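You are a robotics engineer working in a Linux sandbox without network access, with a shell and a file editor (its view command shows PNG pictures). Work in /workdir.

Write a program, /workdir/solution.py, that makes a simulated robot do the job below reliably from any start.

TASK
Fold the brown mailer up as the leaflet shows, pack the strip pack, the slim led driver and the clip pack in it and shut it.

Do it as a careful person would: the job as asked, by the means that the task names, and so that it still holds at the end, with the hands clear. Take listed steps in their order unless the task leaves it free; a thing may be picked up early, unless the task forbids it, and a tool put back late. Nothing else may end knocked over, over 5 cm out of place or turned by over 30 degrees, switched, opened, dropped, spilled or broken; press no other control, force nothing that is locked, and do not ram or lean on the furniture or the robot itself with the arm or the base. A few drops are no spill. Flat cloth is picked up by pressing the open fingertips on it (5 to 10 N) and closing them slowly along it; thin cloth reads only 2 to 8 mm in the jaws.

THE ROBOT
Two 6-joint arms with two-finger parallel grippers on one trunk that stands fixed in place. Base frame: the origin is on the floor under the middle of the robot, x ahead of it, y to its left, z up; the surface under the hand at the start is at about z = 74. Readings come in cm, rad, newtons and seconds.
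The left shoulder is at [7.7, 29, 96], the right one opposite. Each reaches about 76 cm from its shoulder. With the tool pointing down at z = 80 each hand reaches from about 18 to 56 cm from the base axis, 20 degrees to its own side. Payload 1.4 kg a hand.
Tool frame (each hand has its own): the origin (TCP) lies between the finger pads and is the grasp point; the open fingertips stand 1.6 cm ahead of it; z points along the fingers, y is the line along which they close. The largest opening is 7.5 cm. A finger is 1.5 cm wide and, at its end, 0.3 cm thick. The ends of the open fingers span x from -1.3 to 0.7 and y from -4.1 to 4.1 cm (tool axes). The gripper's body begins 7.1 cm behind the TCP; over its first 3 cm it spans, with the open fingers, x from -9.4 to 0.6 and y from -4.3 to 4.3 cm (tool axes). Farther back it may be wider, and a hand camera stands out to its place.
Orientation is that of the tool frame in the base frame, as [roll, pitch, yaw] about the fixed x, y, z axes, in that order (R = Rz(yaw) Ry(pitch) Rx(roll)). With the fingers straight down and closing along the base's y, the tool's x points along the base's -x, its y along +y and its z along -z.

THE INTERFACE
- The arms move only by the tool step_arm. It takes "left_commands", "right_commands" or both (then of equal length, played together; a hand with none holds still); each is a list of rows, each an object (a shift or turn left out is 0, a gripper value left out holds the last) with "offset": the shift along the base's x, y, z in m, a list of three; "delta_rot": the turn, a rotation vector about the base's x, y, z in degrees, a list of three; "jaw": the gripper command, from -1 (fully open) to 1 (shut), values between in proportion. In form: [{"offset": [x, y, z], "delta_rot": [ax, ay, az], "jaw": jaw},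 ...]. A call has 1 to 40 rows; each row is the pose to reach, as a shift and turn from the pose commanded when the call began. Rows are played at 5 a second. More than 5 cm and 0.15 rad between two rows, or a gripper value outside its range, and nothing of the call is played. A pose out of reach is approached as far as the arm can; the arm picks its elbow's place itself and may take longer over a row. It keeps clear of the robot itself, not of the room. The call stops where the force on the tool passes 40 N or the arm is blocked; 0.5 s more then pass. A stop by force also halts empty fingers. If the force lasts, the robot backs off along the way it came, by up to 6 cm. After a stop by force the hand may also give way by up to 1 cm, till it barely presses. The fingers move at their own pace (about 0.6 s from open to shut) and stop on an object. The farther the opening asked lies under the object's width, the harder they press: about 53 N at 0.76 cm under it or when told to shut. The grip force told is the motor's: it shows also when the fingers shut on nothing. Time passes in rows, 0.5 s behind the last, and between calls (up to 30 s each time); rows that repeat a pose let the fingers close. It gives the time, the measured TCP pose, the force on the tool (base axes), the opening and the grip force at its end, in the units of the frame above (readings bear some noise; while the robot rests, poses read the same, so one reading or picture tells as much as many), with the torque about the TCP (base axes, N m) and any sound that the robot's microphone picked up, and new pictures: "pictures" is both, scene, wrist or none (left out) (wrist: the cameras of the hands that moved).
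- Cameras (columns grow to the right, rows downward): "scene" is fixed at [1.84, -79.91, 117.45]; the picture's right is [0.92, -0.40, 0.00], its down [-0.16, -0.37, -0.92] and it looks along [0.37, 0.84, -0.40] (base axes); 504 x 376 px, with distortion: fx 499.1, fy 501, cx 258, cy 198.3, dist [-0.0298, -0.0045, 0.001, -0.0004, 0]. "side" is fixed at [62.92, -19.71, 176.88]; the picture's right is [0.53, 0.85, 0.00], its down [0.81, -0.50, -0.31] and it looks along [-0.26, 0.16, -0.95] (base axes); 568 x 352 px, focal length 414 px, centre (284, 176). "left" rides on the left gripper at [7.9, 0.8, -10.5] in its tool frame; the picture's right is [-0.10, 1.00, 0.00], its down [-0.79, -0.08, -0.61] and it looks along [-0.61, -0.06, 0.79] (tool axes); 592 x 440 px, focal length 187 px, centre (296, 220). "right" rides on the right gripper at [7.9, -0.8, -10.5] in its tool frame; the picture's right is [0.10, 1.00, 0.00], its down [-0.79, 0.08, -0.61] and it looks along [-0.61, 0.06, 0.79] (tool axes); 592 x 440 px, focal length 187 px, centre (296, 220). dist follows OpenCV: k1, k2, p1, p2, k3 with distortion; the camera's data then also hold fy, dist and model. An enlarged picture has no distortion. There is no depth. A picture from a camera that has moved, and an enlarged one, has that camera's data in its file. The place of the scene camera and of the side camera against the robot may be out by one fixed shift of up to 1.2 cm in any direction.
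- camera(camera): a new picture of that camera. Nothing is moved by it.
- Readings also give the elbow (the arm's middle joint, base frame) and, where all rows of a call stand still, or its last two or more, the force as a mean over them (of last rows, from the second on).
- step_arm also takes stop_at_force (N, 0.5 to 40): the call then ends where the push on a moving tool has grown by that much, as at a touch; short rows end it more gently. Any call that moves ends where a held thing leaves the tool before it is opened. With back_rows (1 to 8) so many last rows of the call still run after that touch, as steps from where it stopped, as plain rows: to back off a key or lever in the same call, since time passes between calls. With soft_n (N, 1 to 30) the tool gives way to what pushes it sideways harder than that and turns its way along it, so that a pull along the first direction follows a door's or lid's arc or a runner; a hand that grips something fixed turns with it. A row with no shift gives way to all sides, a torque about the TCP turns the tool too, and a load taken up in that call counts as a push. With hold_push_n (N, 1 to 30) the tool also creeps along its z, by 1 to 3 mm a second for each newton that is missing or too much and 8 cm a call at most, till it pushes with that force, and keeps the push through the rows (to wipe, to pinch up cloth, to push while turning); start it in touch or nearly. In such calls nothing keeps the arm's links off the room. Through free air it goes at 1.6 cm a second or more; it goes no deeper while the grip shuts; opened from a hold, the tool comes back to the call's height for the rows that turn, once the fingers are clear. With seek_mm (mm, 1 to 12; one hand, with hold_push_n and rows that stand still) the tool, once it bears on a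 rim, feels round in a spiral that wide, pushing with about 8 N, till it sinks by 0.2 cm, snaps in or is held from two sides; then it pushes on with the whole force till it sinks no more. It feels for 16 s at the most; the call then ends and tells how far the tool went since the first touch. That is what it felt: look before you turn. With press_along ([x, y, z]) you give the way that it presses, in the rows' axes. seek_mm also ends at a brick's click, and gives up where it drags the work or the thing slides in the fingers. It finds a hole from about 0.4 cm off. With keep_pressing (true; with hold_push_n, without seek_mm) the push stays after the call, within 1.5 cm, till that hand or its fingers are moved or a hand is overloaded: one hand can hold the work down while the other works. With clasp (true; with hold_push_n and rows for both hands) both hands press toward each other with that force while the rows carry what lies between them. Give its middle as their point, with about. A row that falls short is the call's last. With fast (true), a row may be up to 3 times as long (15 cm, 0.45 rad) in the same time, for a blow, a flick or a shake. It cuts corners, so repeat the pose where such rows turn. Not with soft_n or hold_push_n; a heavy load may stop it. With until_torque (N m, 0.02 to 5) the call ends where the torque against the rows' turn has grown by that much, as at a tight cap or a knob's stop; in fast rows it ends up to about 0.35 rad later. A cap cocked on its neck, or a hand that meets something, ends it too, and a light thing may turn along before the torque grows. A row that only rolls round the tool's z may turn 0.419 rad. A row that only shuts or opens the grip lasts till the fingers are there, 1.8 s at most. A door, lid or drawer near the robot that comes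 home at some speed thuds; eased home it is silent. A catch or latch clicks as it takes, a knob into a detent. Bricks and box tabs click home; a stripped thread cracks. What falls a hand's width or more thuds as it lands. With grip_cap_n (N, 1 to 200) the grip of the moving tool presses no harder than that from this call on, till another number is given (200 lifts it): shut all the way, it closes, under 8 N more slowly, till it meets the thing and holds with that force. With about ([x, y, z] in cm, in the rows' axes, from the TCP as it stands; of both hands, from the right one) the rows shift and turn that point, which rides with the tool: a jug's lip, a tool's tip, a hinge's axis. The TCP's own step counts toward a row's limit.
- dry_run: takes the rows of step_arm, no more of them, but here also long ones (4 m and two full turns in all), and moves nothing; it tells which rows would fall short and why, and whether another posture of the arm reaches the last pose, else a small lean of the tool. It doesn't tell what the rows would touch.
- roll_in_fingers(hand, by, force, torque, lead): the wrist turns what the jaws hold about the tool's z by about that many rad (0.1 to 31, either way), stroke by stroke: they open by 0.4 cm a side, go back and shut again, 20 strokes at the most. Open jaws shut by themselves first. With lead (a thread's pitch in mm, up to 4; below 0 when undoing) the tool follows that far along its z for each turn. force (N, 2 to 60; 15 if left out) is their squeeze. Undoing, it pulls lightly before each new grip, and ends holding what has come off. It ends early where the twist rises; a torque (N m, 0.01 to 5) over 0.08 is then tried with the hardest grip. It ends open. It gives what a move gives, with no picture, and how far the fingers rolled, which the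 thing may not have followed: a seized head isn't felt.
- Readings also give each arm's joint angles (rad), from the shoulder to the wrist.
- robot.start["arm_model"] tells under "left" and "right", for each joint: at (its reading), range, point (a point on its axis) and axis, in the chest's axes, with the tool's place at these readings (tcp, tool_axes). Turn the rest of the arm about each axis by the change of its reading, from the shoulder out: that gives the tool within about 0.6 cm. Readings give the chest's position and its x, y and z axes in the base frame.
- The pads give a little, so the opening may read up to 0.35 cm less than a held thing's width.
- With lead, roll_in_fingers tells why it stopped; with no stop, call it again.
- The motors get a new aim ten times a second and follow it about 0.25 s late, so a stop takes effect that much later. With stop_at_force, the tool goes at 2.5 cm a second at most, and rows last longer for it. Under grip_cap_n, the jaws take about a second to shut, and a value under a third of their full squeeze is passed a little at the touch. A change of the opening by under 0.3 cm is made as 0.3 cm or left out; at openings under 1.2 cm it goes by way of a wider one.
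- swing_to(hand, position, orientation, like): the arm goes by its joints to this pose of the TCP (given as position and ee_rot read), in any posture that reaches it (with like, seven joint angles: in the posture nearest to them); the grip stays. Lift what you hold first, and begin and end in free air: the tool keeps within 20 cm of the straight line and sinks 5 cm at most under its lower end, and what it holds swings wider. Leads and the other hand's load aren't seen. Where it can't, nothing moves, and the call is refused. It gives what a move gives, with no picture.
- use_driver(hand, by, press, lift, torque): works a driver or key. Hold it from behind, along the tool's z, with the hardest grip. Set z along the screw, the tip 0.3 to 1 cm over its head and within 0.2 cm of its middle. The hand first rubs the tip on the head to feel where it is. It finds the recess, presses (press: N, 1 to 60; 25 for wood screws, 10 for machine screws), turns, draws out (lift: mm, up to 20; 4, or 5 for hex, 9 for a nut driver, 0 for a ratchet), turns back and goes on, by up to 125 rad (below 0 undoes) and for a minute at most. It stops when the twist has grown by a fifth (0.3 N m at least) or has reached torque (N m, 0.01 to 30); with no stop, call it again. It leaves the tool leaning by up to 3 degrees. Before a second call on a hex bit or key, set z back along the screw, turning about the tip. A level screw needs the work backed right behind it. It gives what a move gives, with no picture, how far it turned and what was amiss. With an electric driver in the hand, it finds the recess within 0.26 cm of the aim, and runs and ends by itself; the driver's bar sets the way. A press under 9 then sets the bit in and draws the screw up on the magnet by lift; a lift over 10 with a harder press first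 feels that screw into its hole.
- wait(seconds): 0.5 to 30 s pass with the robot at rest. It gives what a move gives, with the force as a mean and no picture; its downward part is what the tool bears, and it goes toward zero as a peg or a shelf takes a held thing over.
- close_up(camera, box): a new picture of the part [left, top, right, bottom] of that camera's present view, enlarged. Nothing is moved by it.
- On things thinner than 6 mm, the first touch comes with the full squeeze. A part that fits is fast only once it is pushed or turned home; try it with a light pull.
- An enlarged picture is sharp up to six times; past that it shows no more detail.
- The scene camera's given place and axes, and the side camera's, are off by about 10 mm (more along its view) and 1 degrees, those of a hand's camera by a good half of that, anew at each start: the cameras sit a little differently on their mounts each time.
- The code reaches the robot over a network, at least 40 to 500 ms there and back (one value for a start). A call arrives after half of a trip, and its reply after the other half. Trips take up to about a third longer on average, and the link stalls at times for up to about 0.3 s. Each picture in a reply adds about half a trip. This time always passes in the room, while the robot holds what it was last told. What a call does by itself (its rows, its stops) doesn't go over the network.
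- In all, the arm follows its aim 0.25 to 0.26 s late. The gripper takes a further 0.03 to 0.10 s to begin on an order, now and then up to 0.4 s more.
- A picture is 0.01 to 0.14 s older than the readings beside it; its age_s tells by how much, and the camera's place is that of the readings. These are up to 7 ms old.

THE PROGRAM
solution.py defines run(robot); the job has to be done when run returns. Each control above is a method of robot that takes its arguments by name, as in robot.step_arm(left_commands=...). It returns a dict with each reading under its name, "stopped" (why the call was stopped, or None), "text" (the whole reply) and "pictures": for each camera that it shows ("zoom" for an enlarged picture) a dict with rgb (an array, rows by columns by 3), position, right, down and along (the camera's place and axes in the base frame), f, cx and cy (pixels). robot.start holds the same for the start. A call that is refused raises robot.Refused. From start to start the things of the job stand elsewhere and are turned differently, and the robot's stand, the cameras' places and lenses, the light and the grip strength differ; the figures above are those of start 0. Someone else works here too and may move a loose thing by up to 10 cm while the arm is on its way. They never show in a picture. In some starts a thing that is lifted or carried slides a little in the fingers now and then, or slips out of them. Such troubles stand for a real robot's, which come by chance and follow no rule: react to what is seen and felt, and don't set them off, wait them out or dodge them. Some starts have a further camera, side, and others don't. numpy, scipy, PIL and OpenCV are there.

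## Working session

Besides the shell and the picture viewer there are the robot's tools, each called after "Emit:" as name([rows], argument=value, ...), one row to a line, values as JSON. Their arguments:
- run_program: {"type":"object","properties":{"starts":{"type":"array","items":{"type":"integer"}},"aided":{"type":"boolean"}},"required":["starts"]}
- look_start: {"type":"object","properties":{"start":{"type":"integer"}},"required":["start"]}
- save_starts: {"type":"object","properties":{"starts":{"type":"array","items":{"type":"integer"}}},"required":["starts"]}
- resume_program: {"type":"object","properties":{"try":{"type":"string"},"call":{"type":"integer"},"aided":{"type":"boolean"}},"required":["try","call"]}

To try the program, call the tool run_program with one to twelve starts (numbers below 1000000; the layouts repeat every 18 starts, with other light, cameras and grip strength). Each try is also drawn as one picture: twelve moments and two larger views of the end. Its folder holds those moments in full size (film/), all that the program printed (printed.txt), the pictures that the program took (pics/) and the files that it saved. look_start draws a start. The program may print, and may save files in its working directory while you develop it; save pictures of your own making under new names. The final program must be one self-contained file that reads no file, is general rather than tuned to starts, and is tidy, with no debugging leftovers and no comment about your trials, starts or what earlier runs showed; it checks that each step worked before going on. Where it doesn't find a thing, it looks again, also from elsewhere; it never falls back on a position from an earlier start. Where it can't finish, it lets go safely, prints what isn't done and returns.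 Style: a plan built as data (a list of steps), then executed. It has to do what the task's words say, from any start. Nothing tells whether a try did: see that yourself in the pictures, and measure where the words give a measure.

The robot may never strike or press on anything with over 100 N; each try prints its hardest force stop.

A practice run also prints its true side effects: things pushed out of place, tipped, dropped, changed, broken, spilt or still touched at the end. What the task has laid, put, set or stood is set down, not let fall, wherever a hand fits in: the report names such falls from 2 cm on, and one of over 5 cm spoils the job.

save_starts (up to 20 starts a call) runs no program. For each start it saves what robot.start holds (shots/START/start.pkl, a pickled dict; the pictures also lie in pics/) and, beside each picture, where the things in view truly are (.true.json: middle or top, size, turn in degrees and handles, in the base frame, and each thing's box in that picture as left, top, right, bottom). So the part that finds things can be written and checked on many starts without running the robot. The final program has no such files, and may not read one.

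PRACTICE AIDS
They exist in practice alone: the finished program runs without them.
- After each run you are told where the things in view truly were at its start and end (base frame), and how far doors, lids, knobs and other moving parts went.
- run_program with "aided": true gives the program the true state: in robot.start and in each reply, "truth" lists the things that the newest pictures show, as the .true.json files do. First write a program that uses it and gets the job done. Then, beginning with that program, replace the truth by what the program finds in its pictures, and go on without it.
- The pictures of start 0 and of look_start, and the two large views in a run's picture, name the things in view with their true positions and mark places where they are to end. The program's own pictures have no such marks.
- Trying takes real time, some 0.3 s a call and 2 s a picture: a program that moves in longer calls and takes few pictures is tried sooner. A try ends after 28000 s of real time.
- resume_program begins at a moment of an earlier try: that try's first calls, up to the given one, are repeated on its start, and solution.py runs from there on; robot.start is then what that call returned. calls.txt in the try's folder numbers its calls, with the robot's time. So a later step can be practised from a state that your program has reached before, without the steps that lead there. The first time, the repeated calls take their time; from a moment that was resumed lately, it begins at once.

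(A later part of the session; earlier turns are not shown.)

```bash
cd /workdir && cat src/e_poses.py src/f_fold.py
```

```text
# ----------------------------------------------------------------------- poses of the hands

LOOKOUT = tool([-7, 15, 21], lean(-62, 38), -U)
ASIDE = shifted(LOOKOUT, 8 * V)


def finger(which, width):
    """The end of one finger, on the side of the tool's y that is given by the sign."""
    return np.array([0.08, which * width / 2, 1.6])


def ear_panel(wall, wall_angle, ear_angle):
    return panel(f'left {wall} ear', {wall: wall_angle, f'left {wall} ear': ear_angle})


def holder(height):
    """Shut fingers that hold the flat blank down."""
    return tool([8, 3, height], lean(-50, 18), V)


def on_ear(ear, reach, tilt=12, skew=0, width=4):
    """The lower of two open fingers at the back ear of the flat blank."""
    point = apply(ear_panel('back', 0, ear), [9.3, EAR_V + reach, -CARD / 2])
    return tool(point, lean(-90 - skew, tilt), heading(180 - skew), finger(1, width))


def low_grip(wall, ear, slant=22):
    """A grip on a back ear that is possible while its wall is low."""
    return ear_panel('back', wall, ear) @ tool([9, EAR_V + 2.1, 0], heading(-90 - slant), -U)


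def high_grip(wall, ear):
    """A grip on a back ear that is possible once its wall is steep."""
    return ear_panel('back', wall, ear) @ tool([9.6, EAR_V + 2.1, 0], heading(-136), U)


def clamp(wall=90):
    """A grip on the front wall over its top edge."""
    return panel('front', {'front': wall}) @ tool([-10.1, 6, 0], heading(-33), V, TCP)


def scoop(wall, u, height, width):
    """The clamp's attitude, with its lower fingertip at a given place."""
    axes = clamp(wall)[:3, :3]
    return pose([u, 5.2, height] - axes @ finger(-np.sign(axes[2, 1]), width), axes)


# By the ear's angle: azimuth and tilt of the fingers, azimuth of the camera, height on the wall.
EAR_SWEEP = {'back': {-30: (-90, 38, 200, 2.4), 20: (-90, 38, 215, 2.2), 60: (-88, 36, 242, 1.6),
                      100: (-65, 33, 250, 1.4), 135: (-54, 35, 258, 1.4), 165: (-41, 41, 258, 1.4)},
             'front': {-30: (-70, 34, 240, 2.2), 20: (-70, 34, 240, 2.0), 60: (-80, 32, 250, 1.6),
                       100: (-86, 27, 255, 1.4), 135: (-92, 27, 255, 1.4), 165: (-100, 25, 255, 1.4)}}


def ear_sweep(wall, wall_angle, ear):
    """Shut fingers behind an ear, and the way they push it."""
    table = EAR_SWEEP[wall]
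    azimuth, tilt, camera, height = (np.interp(ear, list(table), column) for column in zip(*table.values()))
    frame = ear_panel(wall, wall_angle, ear)
    point = apply(frame, [(BASE_U + height) * (1 if wall == 'back' else -1), EAR_V + 4.5, -0.35])
    return tool(point, lean(azimuth, tilt), heading(camera)), frame[:3, 2]


def behind_lid(wall):
    """Shut fingers behind the upper corner of the lid, which stands in line with the back wall."""
    return tool(apply(panel('lid', {'back': wall}), [23.2, 7.2, -0.14]), lean(-82, 62), -U, (0.7, 0, 1.6))


BOTH_EARS = tool([0.45, EAR_V, 1.2], lean(0, 35), -U)


def astride(height):
    """The fingers on either side of a side wall."""
    return tool([-1, 9.5, height], lean(0, 26), -U)


def side_tool(point, tilt, part):
    """The fingers close along v and are tilted inward."""
    return tool(point, cos(26) * lean(-90, tilt) + sin(26) * U, -U, part)


def roller(outer, fold, tilt, width):
    """One finger on the inner wall, which is folded so far from the outer one; and the way it pushes."""
    frame = panel('left inner', {'left outer': outer, 'left top': fold / 2, 'left inner': fold / 2})
    return side_tool(apply(frame, [-1.5, INNER_V + 4, -0.2]), tilt, (0.3, -width / 2 - 0.05, 1.6)), frame[:3, 2]


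def roller_span(fold):
    """The tilt and width that put the roller's other finger on the upright outer wall."""
    tilt = min(50, 90 - fold / 2)
    inner = apply(roller(90, fold, tilt, 0)[0], (0.3, -0.05, 1.6))
    return tilt, min(7.4, (10.05 - inner[1]) / cos(tilt))


def squeezer(tilt, width, height):
    """The outer finger low on the outer wall."""
    return side_tool([-1.5, 10.02, height], tilt, (0.3, width / 2, 1.6))


def lid_grip(back):
    """A grip on the upright lid and its flat wing."""
    return tool(apply(panel('lid', {'back': back}), [LID_U + 8, 6.7, 0]), lean(-90, 52), UP)


def wing_roller(back, wing, gap):
    """One finger on the wing, the other a gap behind the lid: pose, width and the way it pushes."""
    angles = {'back': back, 'left wing': wing}
    frame = panel('left wing', angles)
    point = apply(frame, [LID_U + 6.3, WING_V + 4.5, -CARD / 2 - 0.22 * max(0, cos(wing))])
    rear = apply(panel('lid', angles), [LID_U + 6.3, 0, -CARD / 2])[0] + gap
    width = max(0, rear - point[0])
    return tool(point + width / 2 * U, lean(-94, 52), UP), width, frame[:3, 2]


def tuck_sweep(back, tuck):
    """Shut fingers behind the tuck flap of the upright lid, and the way they push it."""
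    frame = panel('tuck', {'back': back, 'tuck': tuck})
    part = (np.interp(tuck, [60, 120], [0.65, 0.1]), 0, 1.6)
    return tool(apply(frame, [TUCK_U + 4.6, 0, -CARD / 2]), lean(-75, 45), -U, part), frame[:3, 2]


def cross_tool(point, tilt, slant, part):
    """The fingers close along u; they are tilted toward the lid and slanted inward."""
    return tool(point, cos(slant) * lean(0, tilt) - sin(slant) * V, V, part)


def nudger(u, height):
    """Shut fingers in the box, tilted so as to pass between the front wall and the lid."""
    return cross_tool([u, 0, height], np.interp(u, [-1.1, 1, 2.3, 4.4], [9, 15, 20, 26]), 15, FINGER_END)


PEEK = cross_tool([0, -4, 10], 12, 0, FINGER_END)


def lid_cup(lid, tuck, tilt, slack):
    """One finger on the tuck flap, the other on the lid or some slack off it: pose and width."""
    angles = {'back': 90, 'lid': lid, 'tuck': tuck}
    point, top = apply(panel('tuck', angles), [TUCK_U + 4, -3, -CARD / 2]), panel('lid', angles)
    width = (apply(top, [LID_U, 0, -CARD / 2]) - point) @ top[:3, 2] / (lean(0, tilt + 90) @ top[:3, 2]) + slack
    return cross_tool(point, tilt, np.interp(lid, [0, 40], [45, 22]), finger(-1, width)), width


def lid_press(lid, tilt, width):
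    """The rear finger on the lid."""
    point = apply(panel('lid', {'back': 90, 'lid': lid}), [LID_U + 7.5, -3, -CARD / 2])
    return cross_tool(point, tilt, 22, finger(1, width))


def backstop(gap):
    """Shut fingers behind the back wall."""
    return tool([6.04 + gap, 1.5, 4], lean(-90, 62), -U, (0.65, 0, 1.6))


# ----------------------------------------------------------------------- folding the walls

MIDDLE, WORK = flat(38, 0, 0), flat(40, 0, 0)  # where the back wall is raised, and where the box is made


def require(condition, trouble):
    if not condition:
        raise Trouble(trouble)


def carried(job, hand, goal, frame, share=1.0):
    """Where a pose gets to when the mailer is moved that share of the way to a goal in the room."""
    return job.from_room(hand, blend(job.place, goal, share) @ mirrored(hand, frame))


def raising(job, hand):
    """The way of a hand that raises the back wall by its ear, and brings the mailer to the middle."""
    return [carried(job, hand, MIDDLE, low_grip(wall, 42), share) for wall, share in (
        (15, 0), (25, 0.15), (35, 0.4), (45, 0.65), (58, 0.9), (73, 1))]


def first_grip(job):
    """The hand that reaches its back ear best, the skew with which it pries and the slant of its grip."""
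    def merit(choice):
        hand, skew, slant = choice
        poses = [on_ear(0, 6.3), on_ear(28, 7.5), on_ear(22, 9, 45, skew, 3), on_ear(5, 6.8, 45, skew, 3),
                 low_grip(0, 45, slant)]
        margin = min(job.margin(hand, poses + raising(job, hand) * (slant == 22)), job.margin(OTHER[hand], [holder(0)]))
        begun = job.angles[hand + ' back ear'] > 10
        return (True, begun, slant, -abs(skew), margin) if margin > 0.11 else (False, False, 0, 0, margin)

    best = max(((hand, skew, slant) for hand in SIDE for skew in (0, 12, 24, 33) for slant in (22, 10, 0)), key=merit)
    require(merit(best)[-1] > 0, 'no hand reaches a back ear')
    return best


def pry_ear(job, hand, force):
    """Lifts a flat ear by pushing a fingertip against its cut edge and raising it. Tells whether it met the edge."""
    def on_edge(ear, push, reach=5.56):
        axes = ear_panel('back', 0, ear)[:3, :3]
        return job.pushing(hand, shifted(on_ear(ear, reach), felt), axes @ [0, -push, min(2, ear / 8)], tip)

    tip, felt = finger(1, 4), np.zeros(3)
    job.move(hand, [shifted(on_ear(0, 6.7), height * UP) for height in (3, 0.6)], 4, step=1, hold=1)
    free = job.reading[hand + '_force'][2]
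    for depth in np.arange(0.25, 1.4, 0.2):
        job.move(hand, shifted(on_ear(0, 6.7), -depth * UP), step=1, hold=1)
        if job.reading[hand + '_force'][2] > free + 4:
            break
    felt[2] = apply(job.at(hand), tip)[2] - 0.08
    job.move(hand, [on_edge(0, 0, 6.7), on_edge(0, 0, 4.9), on_edge(0, force, 5.2)], step=0.4, hold=1)
    beyond = EAR_V + 5.56 - apply(job.at(hand), tip)[1]
    if beyond < 1.4:
        felt[1] = -beyond
        job.move(hand, [on_edge(ear, force) for ear in range(5, 51, 5)], step=0.4, hold=1)
    job.move(hand, [on_edge(35, 0), on_edge(28, 0, 7.5)], step=0.8)
    return beyond < 1.4


def scoop_ear(job, hand, skew, slant):
    """Slips the lower finger under a lifted ear, and grips the ear."""
    stages = ((15, 7.5, 5.5), (5, 6.8, 5.5), (6, 4.8, 5.5), (25, 4.6, 4.5), (43, 4.4, 3), (43, 2.4, 3))
    job.move(hand, [on_ear(angle, reach, 45, skew, width) for angle, reach, width in stages],
             [width for *_, width in stages], step=1)
    job.move(hand, low_grip(0, 45, slant), 1.2)
    if job.grip(hand, low_grip(0, 45, slant)):
        return True
    job.let_go(hand, 3)
    return False


def take_back_ear(job):
    """One hand holds the blank down, the other gets a back ear between its fingers. Gives that hand and its slant."""
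    def look(shift):
        before = job.place
        job.look({ear: ((2, 18, 34), 5)}, shift)
        return np.linalg.norm((job.place - before)[:3, 3]) < 2.5

    for force in (8, 9, 7, 10, 9, 11, 8, 12, 9, 10):
        hand, skew, slant = first_grip(job)
        helper, ear, ready = OTHER[hand], hand + ' back ear', on_ear(22, 9, 45, skew, 3)
        job.move_both({hand: ready, helper: holder(10)}, {hand: 3, helper: 0}, step=4)
        if not look(2):
            continue
        job.move(helper, [holder(1.5), holder(0.6), holder(-0.7)], step=1.2)
        lifted = job.angles[ear] > 10
        if not lifted:
            met_edge = pry_ear(job, hand, force)
            job.move(hand, ready, 3)
            lifted = look(1) and (job.angles[ear] > 10 or not met_edge)
        taken = lifted and scoop_ear(job, hand, skew, slant)
        job.move(helper, shifted(job.at(helper), 11 * UP))
        if taken:
            return hand, slant
    raise Trouble('the back ear could not be lifted')


def draw_blank_near(job, hand, slant):
    """Draws the blank to where the hand can take its ear with the slant that it needs."""
    goal = flat(min(37, job.place[0, 3]), 3 * SIDE[hand], 14 * SIDE[hand])
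    job.move(hand, [carried(job, hand, goal, low_grip(4, 45, slant), share) for share in (0, 0.5, 1)], step=1.5)
    job.place = goal
    job.move(hand, low_grip(0, 33, slant), step=1)
    job.let_go(hand, 2.5)
    job.look({hand + ' back ear': (30, 8)}, shift=2)


def raise_back_wall(job):
    """One hand raises the wall by its ear, then both take the ears from above."""
    hand, slant = take_back_ear(job)
    for _ in range(2):
        if slant < 22:
            draw_blank_near(job, hand, slant)
            hand, slant = take_back_ear(job)
    require(slant == 22, 'the blank could not be drawn near')
    helper = OTHER[hand]
    job.travel({helper: MIDDLE @ mirrored(helper, tool([-2, 22, 16], lean(-50, 18), V))}, {helper: 3}, step=4)
    job.move(hand, raising(job, hand), step=1.3, hold=1)
    job.place = MIDDLE
    job.move(helper, backed(high_grip(70, 0), 8), step=4)
    for _ in range(3):
        job.look({'back': (71, 5), 'base': (0, 2), hand + ' back ear': (40, 5)}, shift=1.5)
        wall = job.angles['back'] - job.angles['base']
        job.move(helper, [backed(high_grip(wall, 0), 4), high_grip(wall, 0)], 3, step=1.5)
        if job.grip(helper, high_grip(wall, 0)):
            break
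        job.let_go(helper)
    require(job.width(helper) < 1, 'the raised back wall could not be taken over')
    job.move(hand, low_grip(wall, 35), 3, hold=3)
    job.move(hand, backed(low_grip(wall, 30), 7), step=2)
    job.move(helper, high_grip(92, 0), step=1, hold=1)
    for _ in range(3):
        job.move(hand, backed(shifted(high_grip(90, 0), -U), 8), 4.5, step=2)
        job.look({'back': (89, 4), 'base': (1, 2), hand + ' back ear': (32, 6)})
        job.move(hand, shifted(high_grip(90, 0), -2.6 * sin(job.angles[hand + ' back ear']) * U), step=2)
        if job.grip(hand, high_grip(90, 0)):
            return
        job.let_go(hand, 4)
    raise Trouble('the second back ear could not be taken')


def crease_back_wall(job):
    """Bends the wall far over, so that it will stand upright by itself."""
    def bend(stages, **options):
        job.move_both({hand: [job.pushing(hand, high_grip(wall, ear), force * panel('back', {'back': wall})[:3, 2], TCP)
                              for wall, ear, force in stages] for hand in SIDE}, step=1, **options)

    goal = flat(46.5, 0, 0)
    job.move_both({hand: carried(job, hand, goal, high_grip(92, 0)) for hand in SIDE}, step=1.5, hold=1)
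    job.place = goal
    job.look({'back': (90, 4), 'base': (1, 2), 'left back ear': (0, 4), 'right back ear': (0, 4)})
    bend([(110, -15, 4), (130, -40, 5), (150, -62, 7), (164, -80, 11)], hold=12)
    bend([(150, -62, 3), (130, -40, 2), (110, -15, 1), (92, 0, 0), (90, 12, 0)], hold=1)
    require(all(0.1 < job.width(hand) < 0.8 for hand in SIDE), 'a back ear slipped out')


def raise_front_wall(job):
    """The right hand tips the blank back, the left one takes the front wall from below."""
    goal = flat(44.5, -1.5, -8)
    job.move_both({hand: carried(job, hand, goal, high_grip(88, 4)) for hand in SIDE}, step=1.5, hold=1)
    job.place = goal
    job.let_go('left', 3, 4.5)
    job.move('right', [high_grip(75, 2), high_grip(63, 0)], step=1, hold=1)
    job.move('left', tool([-2, 20, 17], lean(-80, 30), -U), 5, step=4)
    for _ in range(3):
        job.move('left', shifted(scoop(56, -13, 8, 5), 3 * V), 5, step=4)
        job.look({'base': (10, 5), 'back': (74, 5), 'front': (job.angles['front'], 8), 'left back ear': (-4, 6)})
        job.move('left', [scoop(56, -13.8, 4, 5), scoop(55, -13.4, 0.8, 5), scoop(50, -10, 0.7, 5)], step=1.2)
        job.move('left', [scoop(50, -9.6, 2.5, 5), scoop(50, -9.6, 2.5, 2.5), scoop(50, -8.4, 2.9, 0.3)],
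                 [5, 2.5, 0.9], step=0.4)
        if job.grip('left', scoop(50, -8.4, 2.9, 0.3)):
            break
        job.let_go('left', 5)
    require(job.width('left') < 0.8, 'the front wall could not be taken')
    job.move('right', high_grip(63, 0), 3, hold=2)
    job.move('right', [backed(high_grip(63, 0), 5), shifted(backed(high_grip(63, 0), 5), [-3, 3, 6])], step=2)
    job.move('left', [shifted(clamp(wall), UP) for wall in (60, 75, 94)], step=1.2, hold=1)
    require(0.1 < job.width('left') < 0.8, 'the front wall slipped out')
    job.move('left', shifted(clamp(94), -2 * UP), step=0.25, stop_at_force=7)
    job.move('right', LOOKOUT, 0, step=4)
    job.look({'base': (0, 1), 'front': (90, 4), 'back': (78, 8), 'right back ear': (-4, 6)}, shift=1.5)


def drag(job, hand):
    start = job.aim(hand)
    end = carried(job, hand, WORK, start)
    job.move(hand, [shifted(start, 0.4 * UP), shifted(end, 0.4 * UP), end], step=1.5, hold=1)
    job.place = WORK


def centre_mailer(job):
    """The hand on the front wall brings the mailer to where both hands can work on it."""
    drag(job, 'left')
    job.look({'base': (0, 1), 'front': (90, 3), 'back': (job.angles['back'], 3)}, shift=1.5)
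    upright = clamp()
    upright[2, 3] = job.at('left')[2, 3] - 0.2
    job.settle('left', upright)
    job.look({'base': (0, 1), 'front': (90, 2), 'back': (job.angles['back'], 2)})


def fold_ear(job, hand, wall):
    """Sweeps an ear far round, so that it springs back to square."""
    def sweep(ear):
        return ear_sweep(wall, job.angles[wall], ear)[0]

    def push(ear):
        frame, way = ear_sweep(wall, job.angles[wall], ear)
        return job.pushing(hand, frame, max(0, 0.8 + 0.024 * ear) * way)

    first = min(job.angles[f'{hand} {wall} ear'], 40)
    start = sweep(first - 18)
    job.move(hand, [shifted(start, [0, 7, 6]), shifted(start, [0, 3, 0.5])], 0, step=3)
    job.move(hand, [start] + [push(ear) for ear in (*np.arange(first, 100, 15), *np.linspace(110, 165, 5))],
             step=1.2, hold=2)
    job.move(hand, [sweep(ear) for ear in (140, 115, 90, 65)] + [shifted(sweep(65), [0, 3, 6])], step=2)


def fold_ears(job, hand):
    todo = ['back', 'front']
    for _ in range(3):
        for wall in todo:
            fold_ear(job, hand, wall)
        job.move(hand, LOOKOUT, step=4)
        job.look({'back': (job.angles['back'], 8), 'front': (90, 2),
                  f'{hand} back ear': (88, 30), f'{hand} front ear': (88, 30)})
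        todo = [wall for wall in ('back', 'front') if job.angles[f'{hand} {wall} ear'] < 70]
        if not todo:
            return
    raise Trouble(f'a {hand} ear did not fold')


def change_hands(job, hand):
    """A hand takes the front wall over from the other."""
    for _ in range(3):
        job.move(hand, backed(clamp(), 7), 4, step=3)
        job.move(hand, clamp(), step=1.5)
        if job.grip(hand, clamp()):
            break
        job.let_go(hand, 4)
    require(job.width(hand) < 0.8, 'the front wall could not be taken over')
    job.let_go(OTHER[hand])
    job.settle(hand, shifted(clamp(), -0.3 * UP))
    job.move(OTHER[hand], LOOKOUT, 0, step=4)
    job.look({'front': (90, 2), 'back': (job.angles['back'], 3)})


def hold_both_walls(job, hand):
    """Sets the back wall upright; then one grip on the overlapping ears holds both walls."""
    aim = 87
    for _ in range(4):
        if job.angles['back'] > 85:
            break
        start = behind_lid(job.angles['back'] - 8)
        job.move(hand, [shifted(backed(start, 7), [-5, 2, 1]), backed(start, 5), start], 0, step=3)
        job.move(hand, [behind_lid(80), behind_lid(aim)], step=1.2, hold=1)
        job.move(hand, [behind_lid(83), behind_lid(81), backed(behind_lid(81), 7)], step=2)
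        job.move(hand, LOOKOUT, step=4)
        job.look({'back': (87, 4), 'front': (90, 2)})
        aim += min(88 - job.angles['back'], 6)
    for _ in range(3):
        job.move(hand, [shifted(BOTH_EARS, [-3, 7, 9]), shifted(BOTH_EARS, 7 * UP)], 3.5, step=3)
        job.move(hand, BOTH_EARS, step=1.5, hold=1)
        if job.grip(hand, BOTH_EARS):
            job.let_go(OTHER[hand])
            return
        job.let_go(hand, 3.5)
    raise Trouble('the ears could not be gripped')


def raise_side(job, hand):
    """The holding hand lifts the mailer a little, so that the fingers get under the flat side."""
    def under(v, height):
        return side_tool([-2.5, v, height], np.interp(v, [22, 26], [50, 36]), FINGER_END)

    helper = OTHER[hand]
    held = job.aim(helper)
    job.move_both({helper: shifted(held, 2.5 * UP), hand: under(27, 6)}, {hand: 0}, step=3)
    job.move(hand, [under(26, 0.9), under(22, 0.9)], step=1.3)
    job.move_both({helper: held, hand: roller(18, 0, 50, 0)[0]}, step=1)
    job.move(hand, [rolling(job, hand, outer, 0, 50, 0, 1.2 + outer / 60) for outer in (30, 45)], step=1.5)


def rolling(job, hand, outer, fold, tilt, width, force):
    frame, way = roller(outer, fold, tilt, width)
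    return job.pushing(hand, frame, force * way, (0.3, -width / 2, 1.6))


def roll_side(job, hand):
    """Stands the outer wall up, and rolls the inner one over the ears and down."""
    job.move(hand, [rolling(job, hand, outer, 0, 50, 0, 1.2 + outer / 60) for outer in (60, 75, 90)], 0,
             step=1.5, hold=1)
    stages = [(20, 50, 2, 3.5), (40, 50, 4.4, 4)]
    stages += [(fold, roller_span(fold)[0], roller_span(fold)[1] + 0.4, 3) for fold in (60, 75, 90)]
    job.move(hand, [rolling(job, hand, 90, *stage) for stage in stages], [stage[2] for stage in stages],
             step=1, hold=1)
    folds = (105, 120, 135)
    job.move(hand, [roller(90, fold, *roller_span(fold))[0] for fold in folds],
             [roller_span(fold)[1] for fold in folds], step=0.6, hold=2)
    job.move(hand, squeezer(15, 4.6, 1.6), 4.6, step=0.5)


def squeeze_side(job, hand):
    """Shuts the fingers low on both walls, so that the inner one's tabs ride over the floor."""
    for height, tilt in ((1, 0), (0.6, 12), (0.8, 20), (0.4, 6)):
        job.move(hand, squeezer(8, 4.2, height), 4.2, step=0.5)
        job.move(hand, [squeezer(4, 3, height), squeezer(2, 2, height), squeezer(tilt, 0.9, height)], [3, 2, 0.9], step=0.3)
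        if job.grip(hand, squeezer(0, 0.9, height), 0.6, 1.3):
            return
    raise Trouble(f'the {hand} inner wall did not roll down')


def seat_side(job, hand):
    """Presses the inner wall's tabs into their slots."""
    for v in (9.15, 9, 9.3, 9.1, 8.9):
        on_top = tool([-0.5, v, 7.7], lean(0, 20), -U)
        job.move(hand, squeezer(0, 0.9, 1), 3)
        job.move(hand, astride(9), step=3)
        job.move(hand, shifted(on_top, UP), 0, hold=2)
        job.look()
        job.move(hand, on_top, step=1)
        job.settle(hand, on_top)
        job.move(hand, shifted(job.aim(hand), -1.9 * UP), step=0.4, hold=2)
        bears = job.at(hand)[2, 3] - job.aim(hand)[2, 3] > 0.35
        job.move(hand, shifted(on_top, 1.5 * UP))
        if bears and job.heard.count('click') >= 2:
            return
        job.move(hand, astride(9), 3, hold=1)
        job.move(hand, [astride(3), squeezer(0, 0.9, 1)], step=1.5)
        job.grip(hand, squeezer(0, 0.9, 1))
    raise Trouble(f'the {hand} tabs did not click home')


def lock_side(job, hand):
    job.move(hand, LOOKOUT, 0, step=4)
    job.angles['front'] = 88
    job.look({'back': (job.angles['back'], 2)})
    raise_side(job, hand)
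    job.angles.update({hand + ' top': 10, hand + ' inner': 9})
    job.look({hand + ' outer': (36, 5)})
    job.heard = ''
    roll_side(job, hand)
    squeeze_side(job, hand)
    job.angles.update({hand + ' outer': 90, hand + ' top': 90, hand + ' inner': 90})
    seat_side(job, hand)


def grip_side(job, hand):
    job.move(hand, astride(9), 3, hold=1)
    job.move(hand, astride(3))
    return job.grip(hand, astride(3), 0.6, 1.3)


def hold_locked_side(job, hand):
    require(grip_side(job, hand), 'the locked side could not be gripped')
    job.let_go(OTHER[hand])


def centre_box(job, lookout=LOOKOUT):
    """Looks at the box from both sides, and draws it back to the middle if it has been shifted."""
    for _ in range(4):
        job.travel({hand: WORK @ mirrored(hand, lookout) for hand in SIDE}, step=4)
        job.look({'back': (90, 2), 'front': (90, 2)})
        if np.linalg.norm((job.place - WORK)[:3, 3]) < 2.2 and abs(yaw_of(job.place)) < 6:
            return
        hand = max(SIDE, key=lambda hand: job.margin(hand, [astride(3), astride(9)]))
        if grip_side(job, hand):
            drag(job, hand)
        job.let_go(hand, 3, 8)
    raise Trouble('the box could not be brought to the middle')


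def let_go_of_box(job, hand):
    job.let_go(hand, 3, 8)
    centre_box(job)
```

```bash
cd /workdir && cat src/c_vision.py
```

```text
# ----------------------------------------------------------------------------------- seeing

CARD_HUE = 0.24
FINGER_CORNER = (0.42, 0.16, 1.6)  # the corner of a fingertip that the hand's camera sees foremost


class View:
    """A picture of a hand's camera, with its colours balanced on the grey gripper."""

    def __init__(self, picture):
        left, _, right = np.linalg.svd(np.stack([picture['right'], picture['down'], picture['along']], 1))
        self.pose = pose(picture['position'], left @ right)
        self.focus, self.centre = picture['f'], np.array([picture['cx'], picture['cy']]) - 0.5
        rgb = picture['rgb'].astype(np.float32)
        column = int(self.centre[0])
        grey = rgb[-35:, column - 25:column + 25].mean((0, 1))
        self.rgb = rgb * (grey.mean() / grey)
        self.light = self.rgb.mean(2)
        self.warmth = self.rgb[..., 0] - self.rgb[..., 2]
        self.hue = self.warmth / (self.light + 8)
        self.gripper = np.zeros_like(self.light)

    def pixels(self, points, camera=None):
        seen = apply(inverse(self.pose if camera is None else camera), points)
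        return self.focus * seen[..., :2] / np.maximum(seen[..., 2:], 0.5) + self.centre

    def on_level(self, pixels, height):
        rays = np.c_[(pixels - self.centre) / self.focus, np.ones(len(pixels))] @ self.pose[:3, :3].T
        return self.pose[:3, 3] + rays * ((height - self.pose[2, 3]) / np.minimum(rays[:, 2:], -0.05))

    def mark_gripper(self, hand_pose, width):
        """Notes which pixels the hand itself covers."""
        parts = [[(x, y, z) for x in (-9.6, 0.9) for y in (-4.7, 4.7) for z in (-6.2, -13)]]
        for sign in (-1, 1):
            parts.append([(x, sign * (width / 2 + y), z) for x, thick, z in (
                (-0.6, 0.4, 1.8), (0.8, 0.4, 1.8), (-9.6, 2.7, -5), (0.8, 2.7, -5), (0.8, 2.7, -6.6))
                for y in (-0.1, thick)])
        for part in parts:
            corners = self.pixels(apply(hand_pose, part)).round().astype(np.int32)
            cv2.fillConvexPoly(self.gripper, cv2.convexHull(corners), 1)


def sample(image, pixels):
    """An image's values at a table of pixel positions; not a number outside of it."""
    pixels = pixels.astype(np.float32)
    return cv2.remap(image, pixels[..., 0], pixels[..., 1], cv2.INTER_LINEAR, borderValue=np.nan)


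def draw_blank():
    """A map of the flat blank at 10 cells a cm: the number of the panel, or -1."""
    chart = np.full((700, 700), -1, np.int32)
    for number, (*_, outline) in enumerate(PANELS.values()):
        cv2.fillPoly(chart, [(outline[:, ::-1] * 10 + 350).round().astype(np.int32)], number)
    return chart


def trace_outlines():
    """Points half a cm apart round each panel: the panel's number, the point, the way out."""
    rows = []
    for number, (*_, outline) in enumerate(PANELS.values()):
        sense = np.sign(cv2.contourArea(outline.astype(np.float32), True))
        for start, end in zip(outline, np.roll(outline, -1, 0)):
            count, along = round(2 * np.linalg.norm(end - start)), unit(end - start)
            rows += [[number, *(start + (end - start) * (k + 0.5) / count), 0, sense * along[1], -sense * along[0], 0]
                     for k in range(count)]
    rows = np.array(rows)
    return rows[:, 0].astype(int), rows[:, 1:4], rows[:, 4:]


BLANK = draw_blank()
EDGE_PANEL, EDGE_POINT, EDGE_OUT = trace_outlines()
# For each crease, the edge points that turn with it.
TURNS_WITH = {name: EDGE_PANEL == number for number, name in enumerate(PANELS)}
for _name in reversed(PANELS):
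    if PANELS[_name][0]:
        TURNS_WITH[PANELS[_name][0]] = TURNS_WITH[PANELS[_name][0]] | TURNS_WITH[_name]


def panel_at(points):
    cells = np.clip(np.round(points[..., :2] * 10 + 350), 0, 699).astype(int)
    return BLANK[cells[..., 0], cells[..., 1]]


def first_hit(frames, eye, points):
    """Where the rays from the eye first meet a panel, as a share of the way to their points."""
    start = np.einsum('pij,pi->pj', frames[:, :3, :3], eye - frames[:, :3, 3])[:, None]
    rays = (points - eye) @ frames[:, :3, :3]
    share = -start[..., 2] / np.where(np.abs(rays[..., 2]) < 1e-6, 1e-6, rays[..., 2])
    hit = (share > 0) & (panel_at(start + share[..., None] * rays) == np.arange(len(frames))[:, None])
    return np.where(hit, share, np.inf).min(0)


class Contour:
    """The edges of the mailer that a camera should see against the room."""

    def __init__(self, view, camera, frames):
        eye, axes = camera[:3, 3], frames[EDGE_PANEL, :3, :3]
        points = np.einsum('nij,nj->ni', axes, EDGE_POINT) + frames[EDGE_PANEL, :3, 3]
        out, normal = np.einsum('nij,nj->ni', axes, EDGE_OUT), axes[..., 2]
        distance = np.linalg.norm(eye - points, axis=1)
        facing = np.sum((eye - points) * normal, 1) / distance
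        across = np.cross(points - eye, np.cross(normal, out))
        across *= (np.sign(np.sum(across * out, 1)) / np.linalg.norm(across, axis=1))[:, None]
        seen = (np.abs(facing) > 0.15) & (apply(inverse(camera), points)[:, 2] > 2)
        seen &= first_hit(frames, eye, points - 0.2 * out) > 0.99
        for gap in (0.3, 0.7):
            seen &= np.isinf(first_hit(frames, eye, points + gap * across))
        points = points + CARD / 2 * np.sign(facing)[:, None] * normal
        pixels = view.pixels(points, camera)
        seen &= sample(view.gripper, pixels[None])[0] == 0
        self.index, self.points, self.pixels = np.nonzero(seen)[0], points[seen], pixels[seen]
        along = view.pixels(self.points + 0.01 * np.cross(normal, out)[seen], camera) - self.pixels
        self.normals = along[:, ::-1] * [1, -1] / np.linalg.norm(along, axis=1, keepdims=True)
        outward = view.pixels(self.points + 0.01 * across[seen], camera) - self.pixels
        self.normals *= np.sign(np.sum(outward * self.normals, 1))[:, None]
        # How many pixels an edge moves outward for each cm that its point moves.
        slope = -np.sum(self.normals * (self.pixels - view.centre), 1)
        depth = apply(inverse(camera), self.points)[:, 2:]
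        self.gradient = np.c_[view.focus * self.normals, slope] / depth @ camera[:3, :3].T

    def turning(self, point, axis):
        return np.sum(self.gradient * np.cross(axis, self.points - point), 1)

    def search(self, view, reach):
        """How far outward the card ends in the picture at each point; not a number where it doesn't."""
        steps = np.arange(-np.ceil(reach.max()) - 3, np.ceil(reach.max()) + 3.1, 0.5)
        line = self.pixels[:, None] + steps[:, None] * self.normals[:, None]
        warmth, light, hue, gripper = (sample(image, line) for image in (view.warmth, view.light, view.hue, view.gripper))
        inner, outer, steps = np.s_[:, :-12], np.s_[:, 12:], steps[6:-6]
        fits = (hue[inner] > CARD_HUE) & (hue[outer] < hue[inner] - 0.17) & (light[outer] > 0.4 * light[inner])
        fits &= (gripper[outer] == 0) & (np.abs(steps) <= reach[:, None])
        drop = np.nan_to_num(warmth[:, 4:-8] - warmth[:, 8:-4])
        best = np.clip((fits * drop * np.exp(-0.5 * (steps / reach[:, None]) ** 2)).argmax(1), 1, len(steps) - 2)
        before, peak, after = (drop[np.arange(len(best)), best + k] for k in (-1, 0, 1))
        fine = np.clip(0.5 * (before - after) / np.minimum(before - 2 * peak + after, -1e-6), -0.5, 0.5)
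        return np.where(fits[np.arange(len(best)), best] & (peak > 7), steps[best] + fine / 2, np.nan)


class Fit:
    """The mailer's place and angles, and the cameras' poses, that bring its edges onto the pictures'."""

    def __init__(self, views, place, angles, doubts, shift, camera_doubt=(0.1, 0.004)):
        self.views, self.start = views, (place, angles)
        self.spread = np.r_[shift, shift, 3 * shift, [doubts.get(name, 0.3 if name == 'base' else 1) for name in PANELS],
                            np.tile(np.repeat(camera_doubt, 3), len(views))]
        self.set_state(np.zeros(len(self.spread)))
        for narrowing in (1, 1, 0.6, 0.4, 0.25, 0.15, 0.08, 0.04, 0):
            self.improve(narrowing)

    def set_state(self, state):
        self.state = state
        self.place = self.start[0] @ flat(*state[:3], 0)
        self.angles = {name: self.start[1][name] + change for name, change in zip(PANELS, state[3:])}
        self.cameras = [view.pose @ twist(six) for view, six in zip(self.views, state[3 + len(PANELS):].reshape(-1, 6))]

    def improve(self, narrowing):
        frames = np.array([self.place @ panel(name, self.angles) for name in PANELS])
        slopes, misses, reaches, self.contours = [np.zeros((0, len(self.state)))], [[]], [[]], []
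        for number, (view, camera) in enumerate(zip(self.views, self.cameras)):
            contour = Contour(view, camera, frames)
            if not len(contour.index):
                continue
            slope = np.zeros((len(contour.index), len(self.state)))
            slope[:, :2] = contour.gradient @ self.start[0][:3, :2]
            slope[:, 2] = contour.turning(self.place[:3, 3], np.radians(UP))
            for column, (name, (_, point, axis, _)), frame in zip(slope.T[3:], PANELS.items(), frames):
                column[:] = TURNS_WITH[name][contour.index] * contour.turning(
                    apply(frame, point), np.radians(frame[:3, :3] @ axis))
            first = 3 + len(PANELS) + 6 * number
            slope[:, first:first + 3] = -contour.gradient @ camera[:3, :3]
            slope[:, first + 3:first + 6] = -np.transpose([contour.turning(camera[:3, 3], axis) for axis in camera[:3, :3].T])
            reach = np.clip(2.5 * narrowing * np.linalg.norm(slope * self.spread, axis=1), 3, 45)
            contour.miss = contour.search(view, reach)
            found = np.isfinite(contour.miss)
            slopes.append(slope[found]), misses.append(contour.miss[found]), reaches.append(reach[found])
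            self.contours.append(contour)
        slope, miss, reach = np.concatenate(slopes), np.concatenate(misses), np.concatenate(reaches)
        change = np.zeros(len(self.state))
        for _ in range(4):
            weight = 1 / (1 + (5 * (miss - slope @ change) / reach) ** 2) / (reach / 3) ** 2
            self.information = slope.T @ (slope * weight[:, None]) + np.diag(self.spread ** -2)
            change = np.linalg.solve(self.information, slope.T @ (weight * miss) - self.state / self.spread ** 2)
        self.set_state(self.state + change)
        self.matches = int(np.sum(np.abs(miss - slope @ change) < 1.2))
        self.support = self.matches / max(1, sum(len(contour.index) for contour in self.contours))


def fit_mailer(views, place, angles, doubts, shift):
    """The best fit from all the guesses at the angles, and from farther afield if the mailer has been moved."""
    spread = {name: doubt for name, (_, doubt) in doubts.items()}
    starts = [{**angles, **dict(zip(doubts, guesses))}
              for guesses in product(*(np.atleast_1d(guess) for guess, _ in doubts.values()))]
    fit = max((Fit(views, place, start, spread, shift) for start in starts), key=lambda fit: fit.support)
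    if fit.support < 0.45:
        afield = max((Fit(views, place @ flat(u, v, yaw, 0), fit.start[1], spread, 2) for u, v, yaw in product(
            (-7, 0, 7), (-7, 0, 7), (-12, 0, 12))), key=lambda fit: fit.matches * fit.support)
        fit = afield if afield.support > 0.6 and afield.matches > 1.5 * fit.matches else fit
    return fit.place, {**angles, **{name: fit.angles[name] for name in doubts}}


def find_blank(views):
    """The rough place of the flat blank, and how well it matches."""
    grid = np.stack(np.meshgrid(np.arange(-20, 100.0), np.arange(-70, 70.0), [TABLE], indexing='ij'), -1)[:, :, 0]
    chart = 0
    for view in views:
        pixels = view.pixels(grid)
        known = (sample(view.gripper, pixels) == 0) & (apply(inverse(view.pose), grid)[..., 2] > 2)
        chart = chart + known * np.where(sample(view.hue, pixels) > CARD_HUE, 1, -1).astype(np.float32)
    cells = np.stack(np.meshgrid(np.arange(-36, 37), np.arange(-36, 37), [0], indexing='ij'), -1)[:, :, 0]
    best = (-np.inf,)
    for yaw in range(-180, 180, 3):
        shape = (panel_at(apply(flat(0, 0, -yaw), cells)) >= 0).astype(np.float32)
        template = 2 * shape - cv2.dilate(shape, np.ones((9, 9)))
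        _, score, _, (column, row) = cv2.minMaxLoc(cv2.matchTemplate(chart, template, cv2.TM_CCORR))
        best = max(best, (score / np.abs(template).sum() / len(views), *grid[row + 36, column + 36, :2], yaw))
    return flat(*best[1:]), best[0]


def find_fingertips(view, hand_pose, width):
    """The pixels of both fingertips, or None if they don't stand out."""
    found = []
    for sign in (-1, 1):
        corner = np.add(FINGER_CORNER, width / 2 * V) * [1, sign, 1]
        tip, root = view.pixels(apply(hand_pose, [corner, corner + [0, 0.2 * sign, -2.5]]))
        along = (root - tip) / 100
        across = along[::-1] * [-1, 1]
        patch = tip + np.arange(-110, 176)[:, None, None] * along + np.arange(-110, 110)[:, None] * across
        image = sample(view.light, patch)
        dark, light = np.percentile(image[-48:], 8), np.median(image[:95])
        if not light > 1.6 * dark + 10:
            return None
        _, labels = cv2.connectedComponents((image < (dark + light) / 2).astype(np.uint8))
        rows, columns = np.nonzero(labels == np.bincount(labels[-1][labels[-1] > 0], minlength=1).argmax())
        near = (rows > rows.min() + 4) & (rows < rows.min() + 12)
        if rows.min() == 0 or not near.any():
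            return None
        found.append(patch[rows.min(), round(columns[near].mean())])
    return np.array(found)


# Length, width and height; the colour channel that stands out on the thing, and by how much.
THINGS = {'strip pack': ((12.2, 3.2, 1.6), 2, 0.17), 'slim led driver': ((8.8, 3.8, 1.8), 1, 0.1),
          'clip pack': ((5.6, 4.2, 1.7), 0, 0.4)}
COMPASS = np.array([heading(azimuth)[:2] for azimuth in range(180, 540, 15)])


def corners_of(name, levels=(0, 1)):
    return np.array([(x, y, z) for x in (-0.5, 0.5) for y in (-0.5, 0.5) for z in levels]) * THINGS[name][0]


def coloured_corners(name):
    """The packs are coloured all round, the driver only by a patch at each end of its top."""
    return corners_of(name) if 'pack' in name else corners_of(name, (1,)) * [0.95, 0.61, 1]


def patches(view, name):
    """Lists of the largest outlines of a thing's colour: where it is full, then also where glare pales it."""
    _, channel, full = THINGS[name]
    rgb = cv2.GaussianBlur(view.rgb, (0, 0), 0.6)
    lead = (rgb[..., channel] - np.delete(rgb, channel, 2).max(2)) / (view.light + 15)
    for least in (full, 0.6 * full, 0.35 * full):
        outlines, _ = cv2.findContours((lead > least).astype(np.uint8), cv2.RETR_EXTERNAL, cv2.CHAIN_APPROX_NONE)
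        yield sorted((outline[:, 0].astype(float) for outline in outlines if len(outline) > 7), key=len)[-20:]


def fit_thing(view, name, pixels, posed, first, ways=COMPASS, weights=0):
    """Poses a thing so that its colour reaches as far as the pixels do, each way. Gives the miss in cm, too."""
    def misses(state):
        reach = (view.pixels(apply(posed(state), coloured_corners(name))) @ ways.T).max(0)
        return np.r_[reach - (pixels @ ways.T).max(0) - 0.2, weights * state]

    fit = least_squares(misses, first, loss='soft_l1', x_scale='jac')
    scale = np.linalg.norm(posed(fit.x)[:3, 3] - view.pose[:3, 3]) / view.focus
    return scale * np.sqrt(np.mean(fit.fun[:len(ways)] ** 2)), fit.x


def find_thing(view, name, level=TABLE):
    """The pose of the middle of a thing's underside, or None if it isn't seen lying flat at that level."""
    size, best, least = np.ptp(coloured_corners(name), axis=0), None, 0.22
    for outlines in patches(view, name):
        for pair in combinations_with_replacement(outlines, 2):
            pixels = np.concatenate(pair)
            top = view.on_level(pixels, level + THINGS[name][0][2])
            middle, sides, yaw = cv2.minAreaRect(top[:, :2].astype(np.float32))
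            if 0.8 < max(sides) / size[0] < 1.7 and 0.6 < min(sides) / size[1] < 2.2:
                for turn in (0, 90):
                    miss, state = fit_thing(view, name, pixels, lambda at: flat(*at, level), [*middle, yaw + turn])
                    if miss < least and np.linalg.norm(state[:2] - view.pose[:2, 3]) < 36:
                        best, least = flat(*state, level), miss
        if best is not None:
            return best
    return None


def find_slide(view, name, hand_pose, held):
    """How far a thing has slid and turned between the fingers, from its end that faces the camera."""
    def posed(state):
        return hand_pose @ slid(held, *state)

    fits = [fit_thing(view, name, pixels, posed, [0, 0], COMPASS[:13], np.array([1, 0.3]))
            for outlines in patches(view, name) for pixels in outlines if len(pixels) > 50]
    miss, state = min(fits, key=lambda fit: fit[0] + 0.04 * abs(fit[1][0]), default=(np.inf, None))
    return state if miss < 0.25 else None


def slid(held, shift, turn):
    """A thing's pose in the tool's frame, after it slid along the table and turned between the fingertips."""
    thing = inverse(held)
    return hinge(np.array([0, 0, 1]), V, turn) @ shifted(thing, shift * np.cross(V, thing[:3, 2]))


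def bare_table(view, points, besides):
    """Which of the points are seen to be bare table, apart from the body with the given corners."""
    colour, own = np.ptp(view.rgb, axis=2), np.zeros_like(view.light)
    cv2.fillConvexPoly(own, cv2.convexHull(view.pixels(besides).round().astype(np.int32)), 1)
    own = cv2.dilate(own, np.ones((15, 15)))
    light, colour, gripper, own = (sample(image, view.pixels(points)) for image in (view.light, colour, view.gripper, own))
    usual = np.median(light[(gripper == 0) & (own == 0) & (colour < 0.2 * light)])
    return (own > 0) | (gripper == 0) & (np.abs(light - usual) < 0.35 * usual) & (colour < 0.2 * usual)
```

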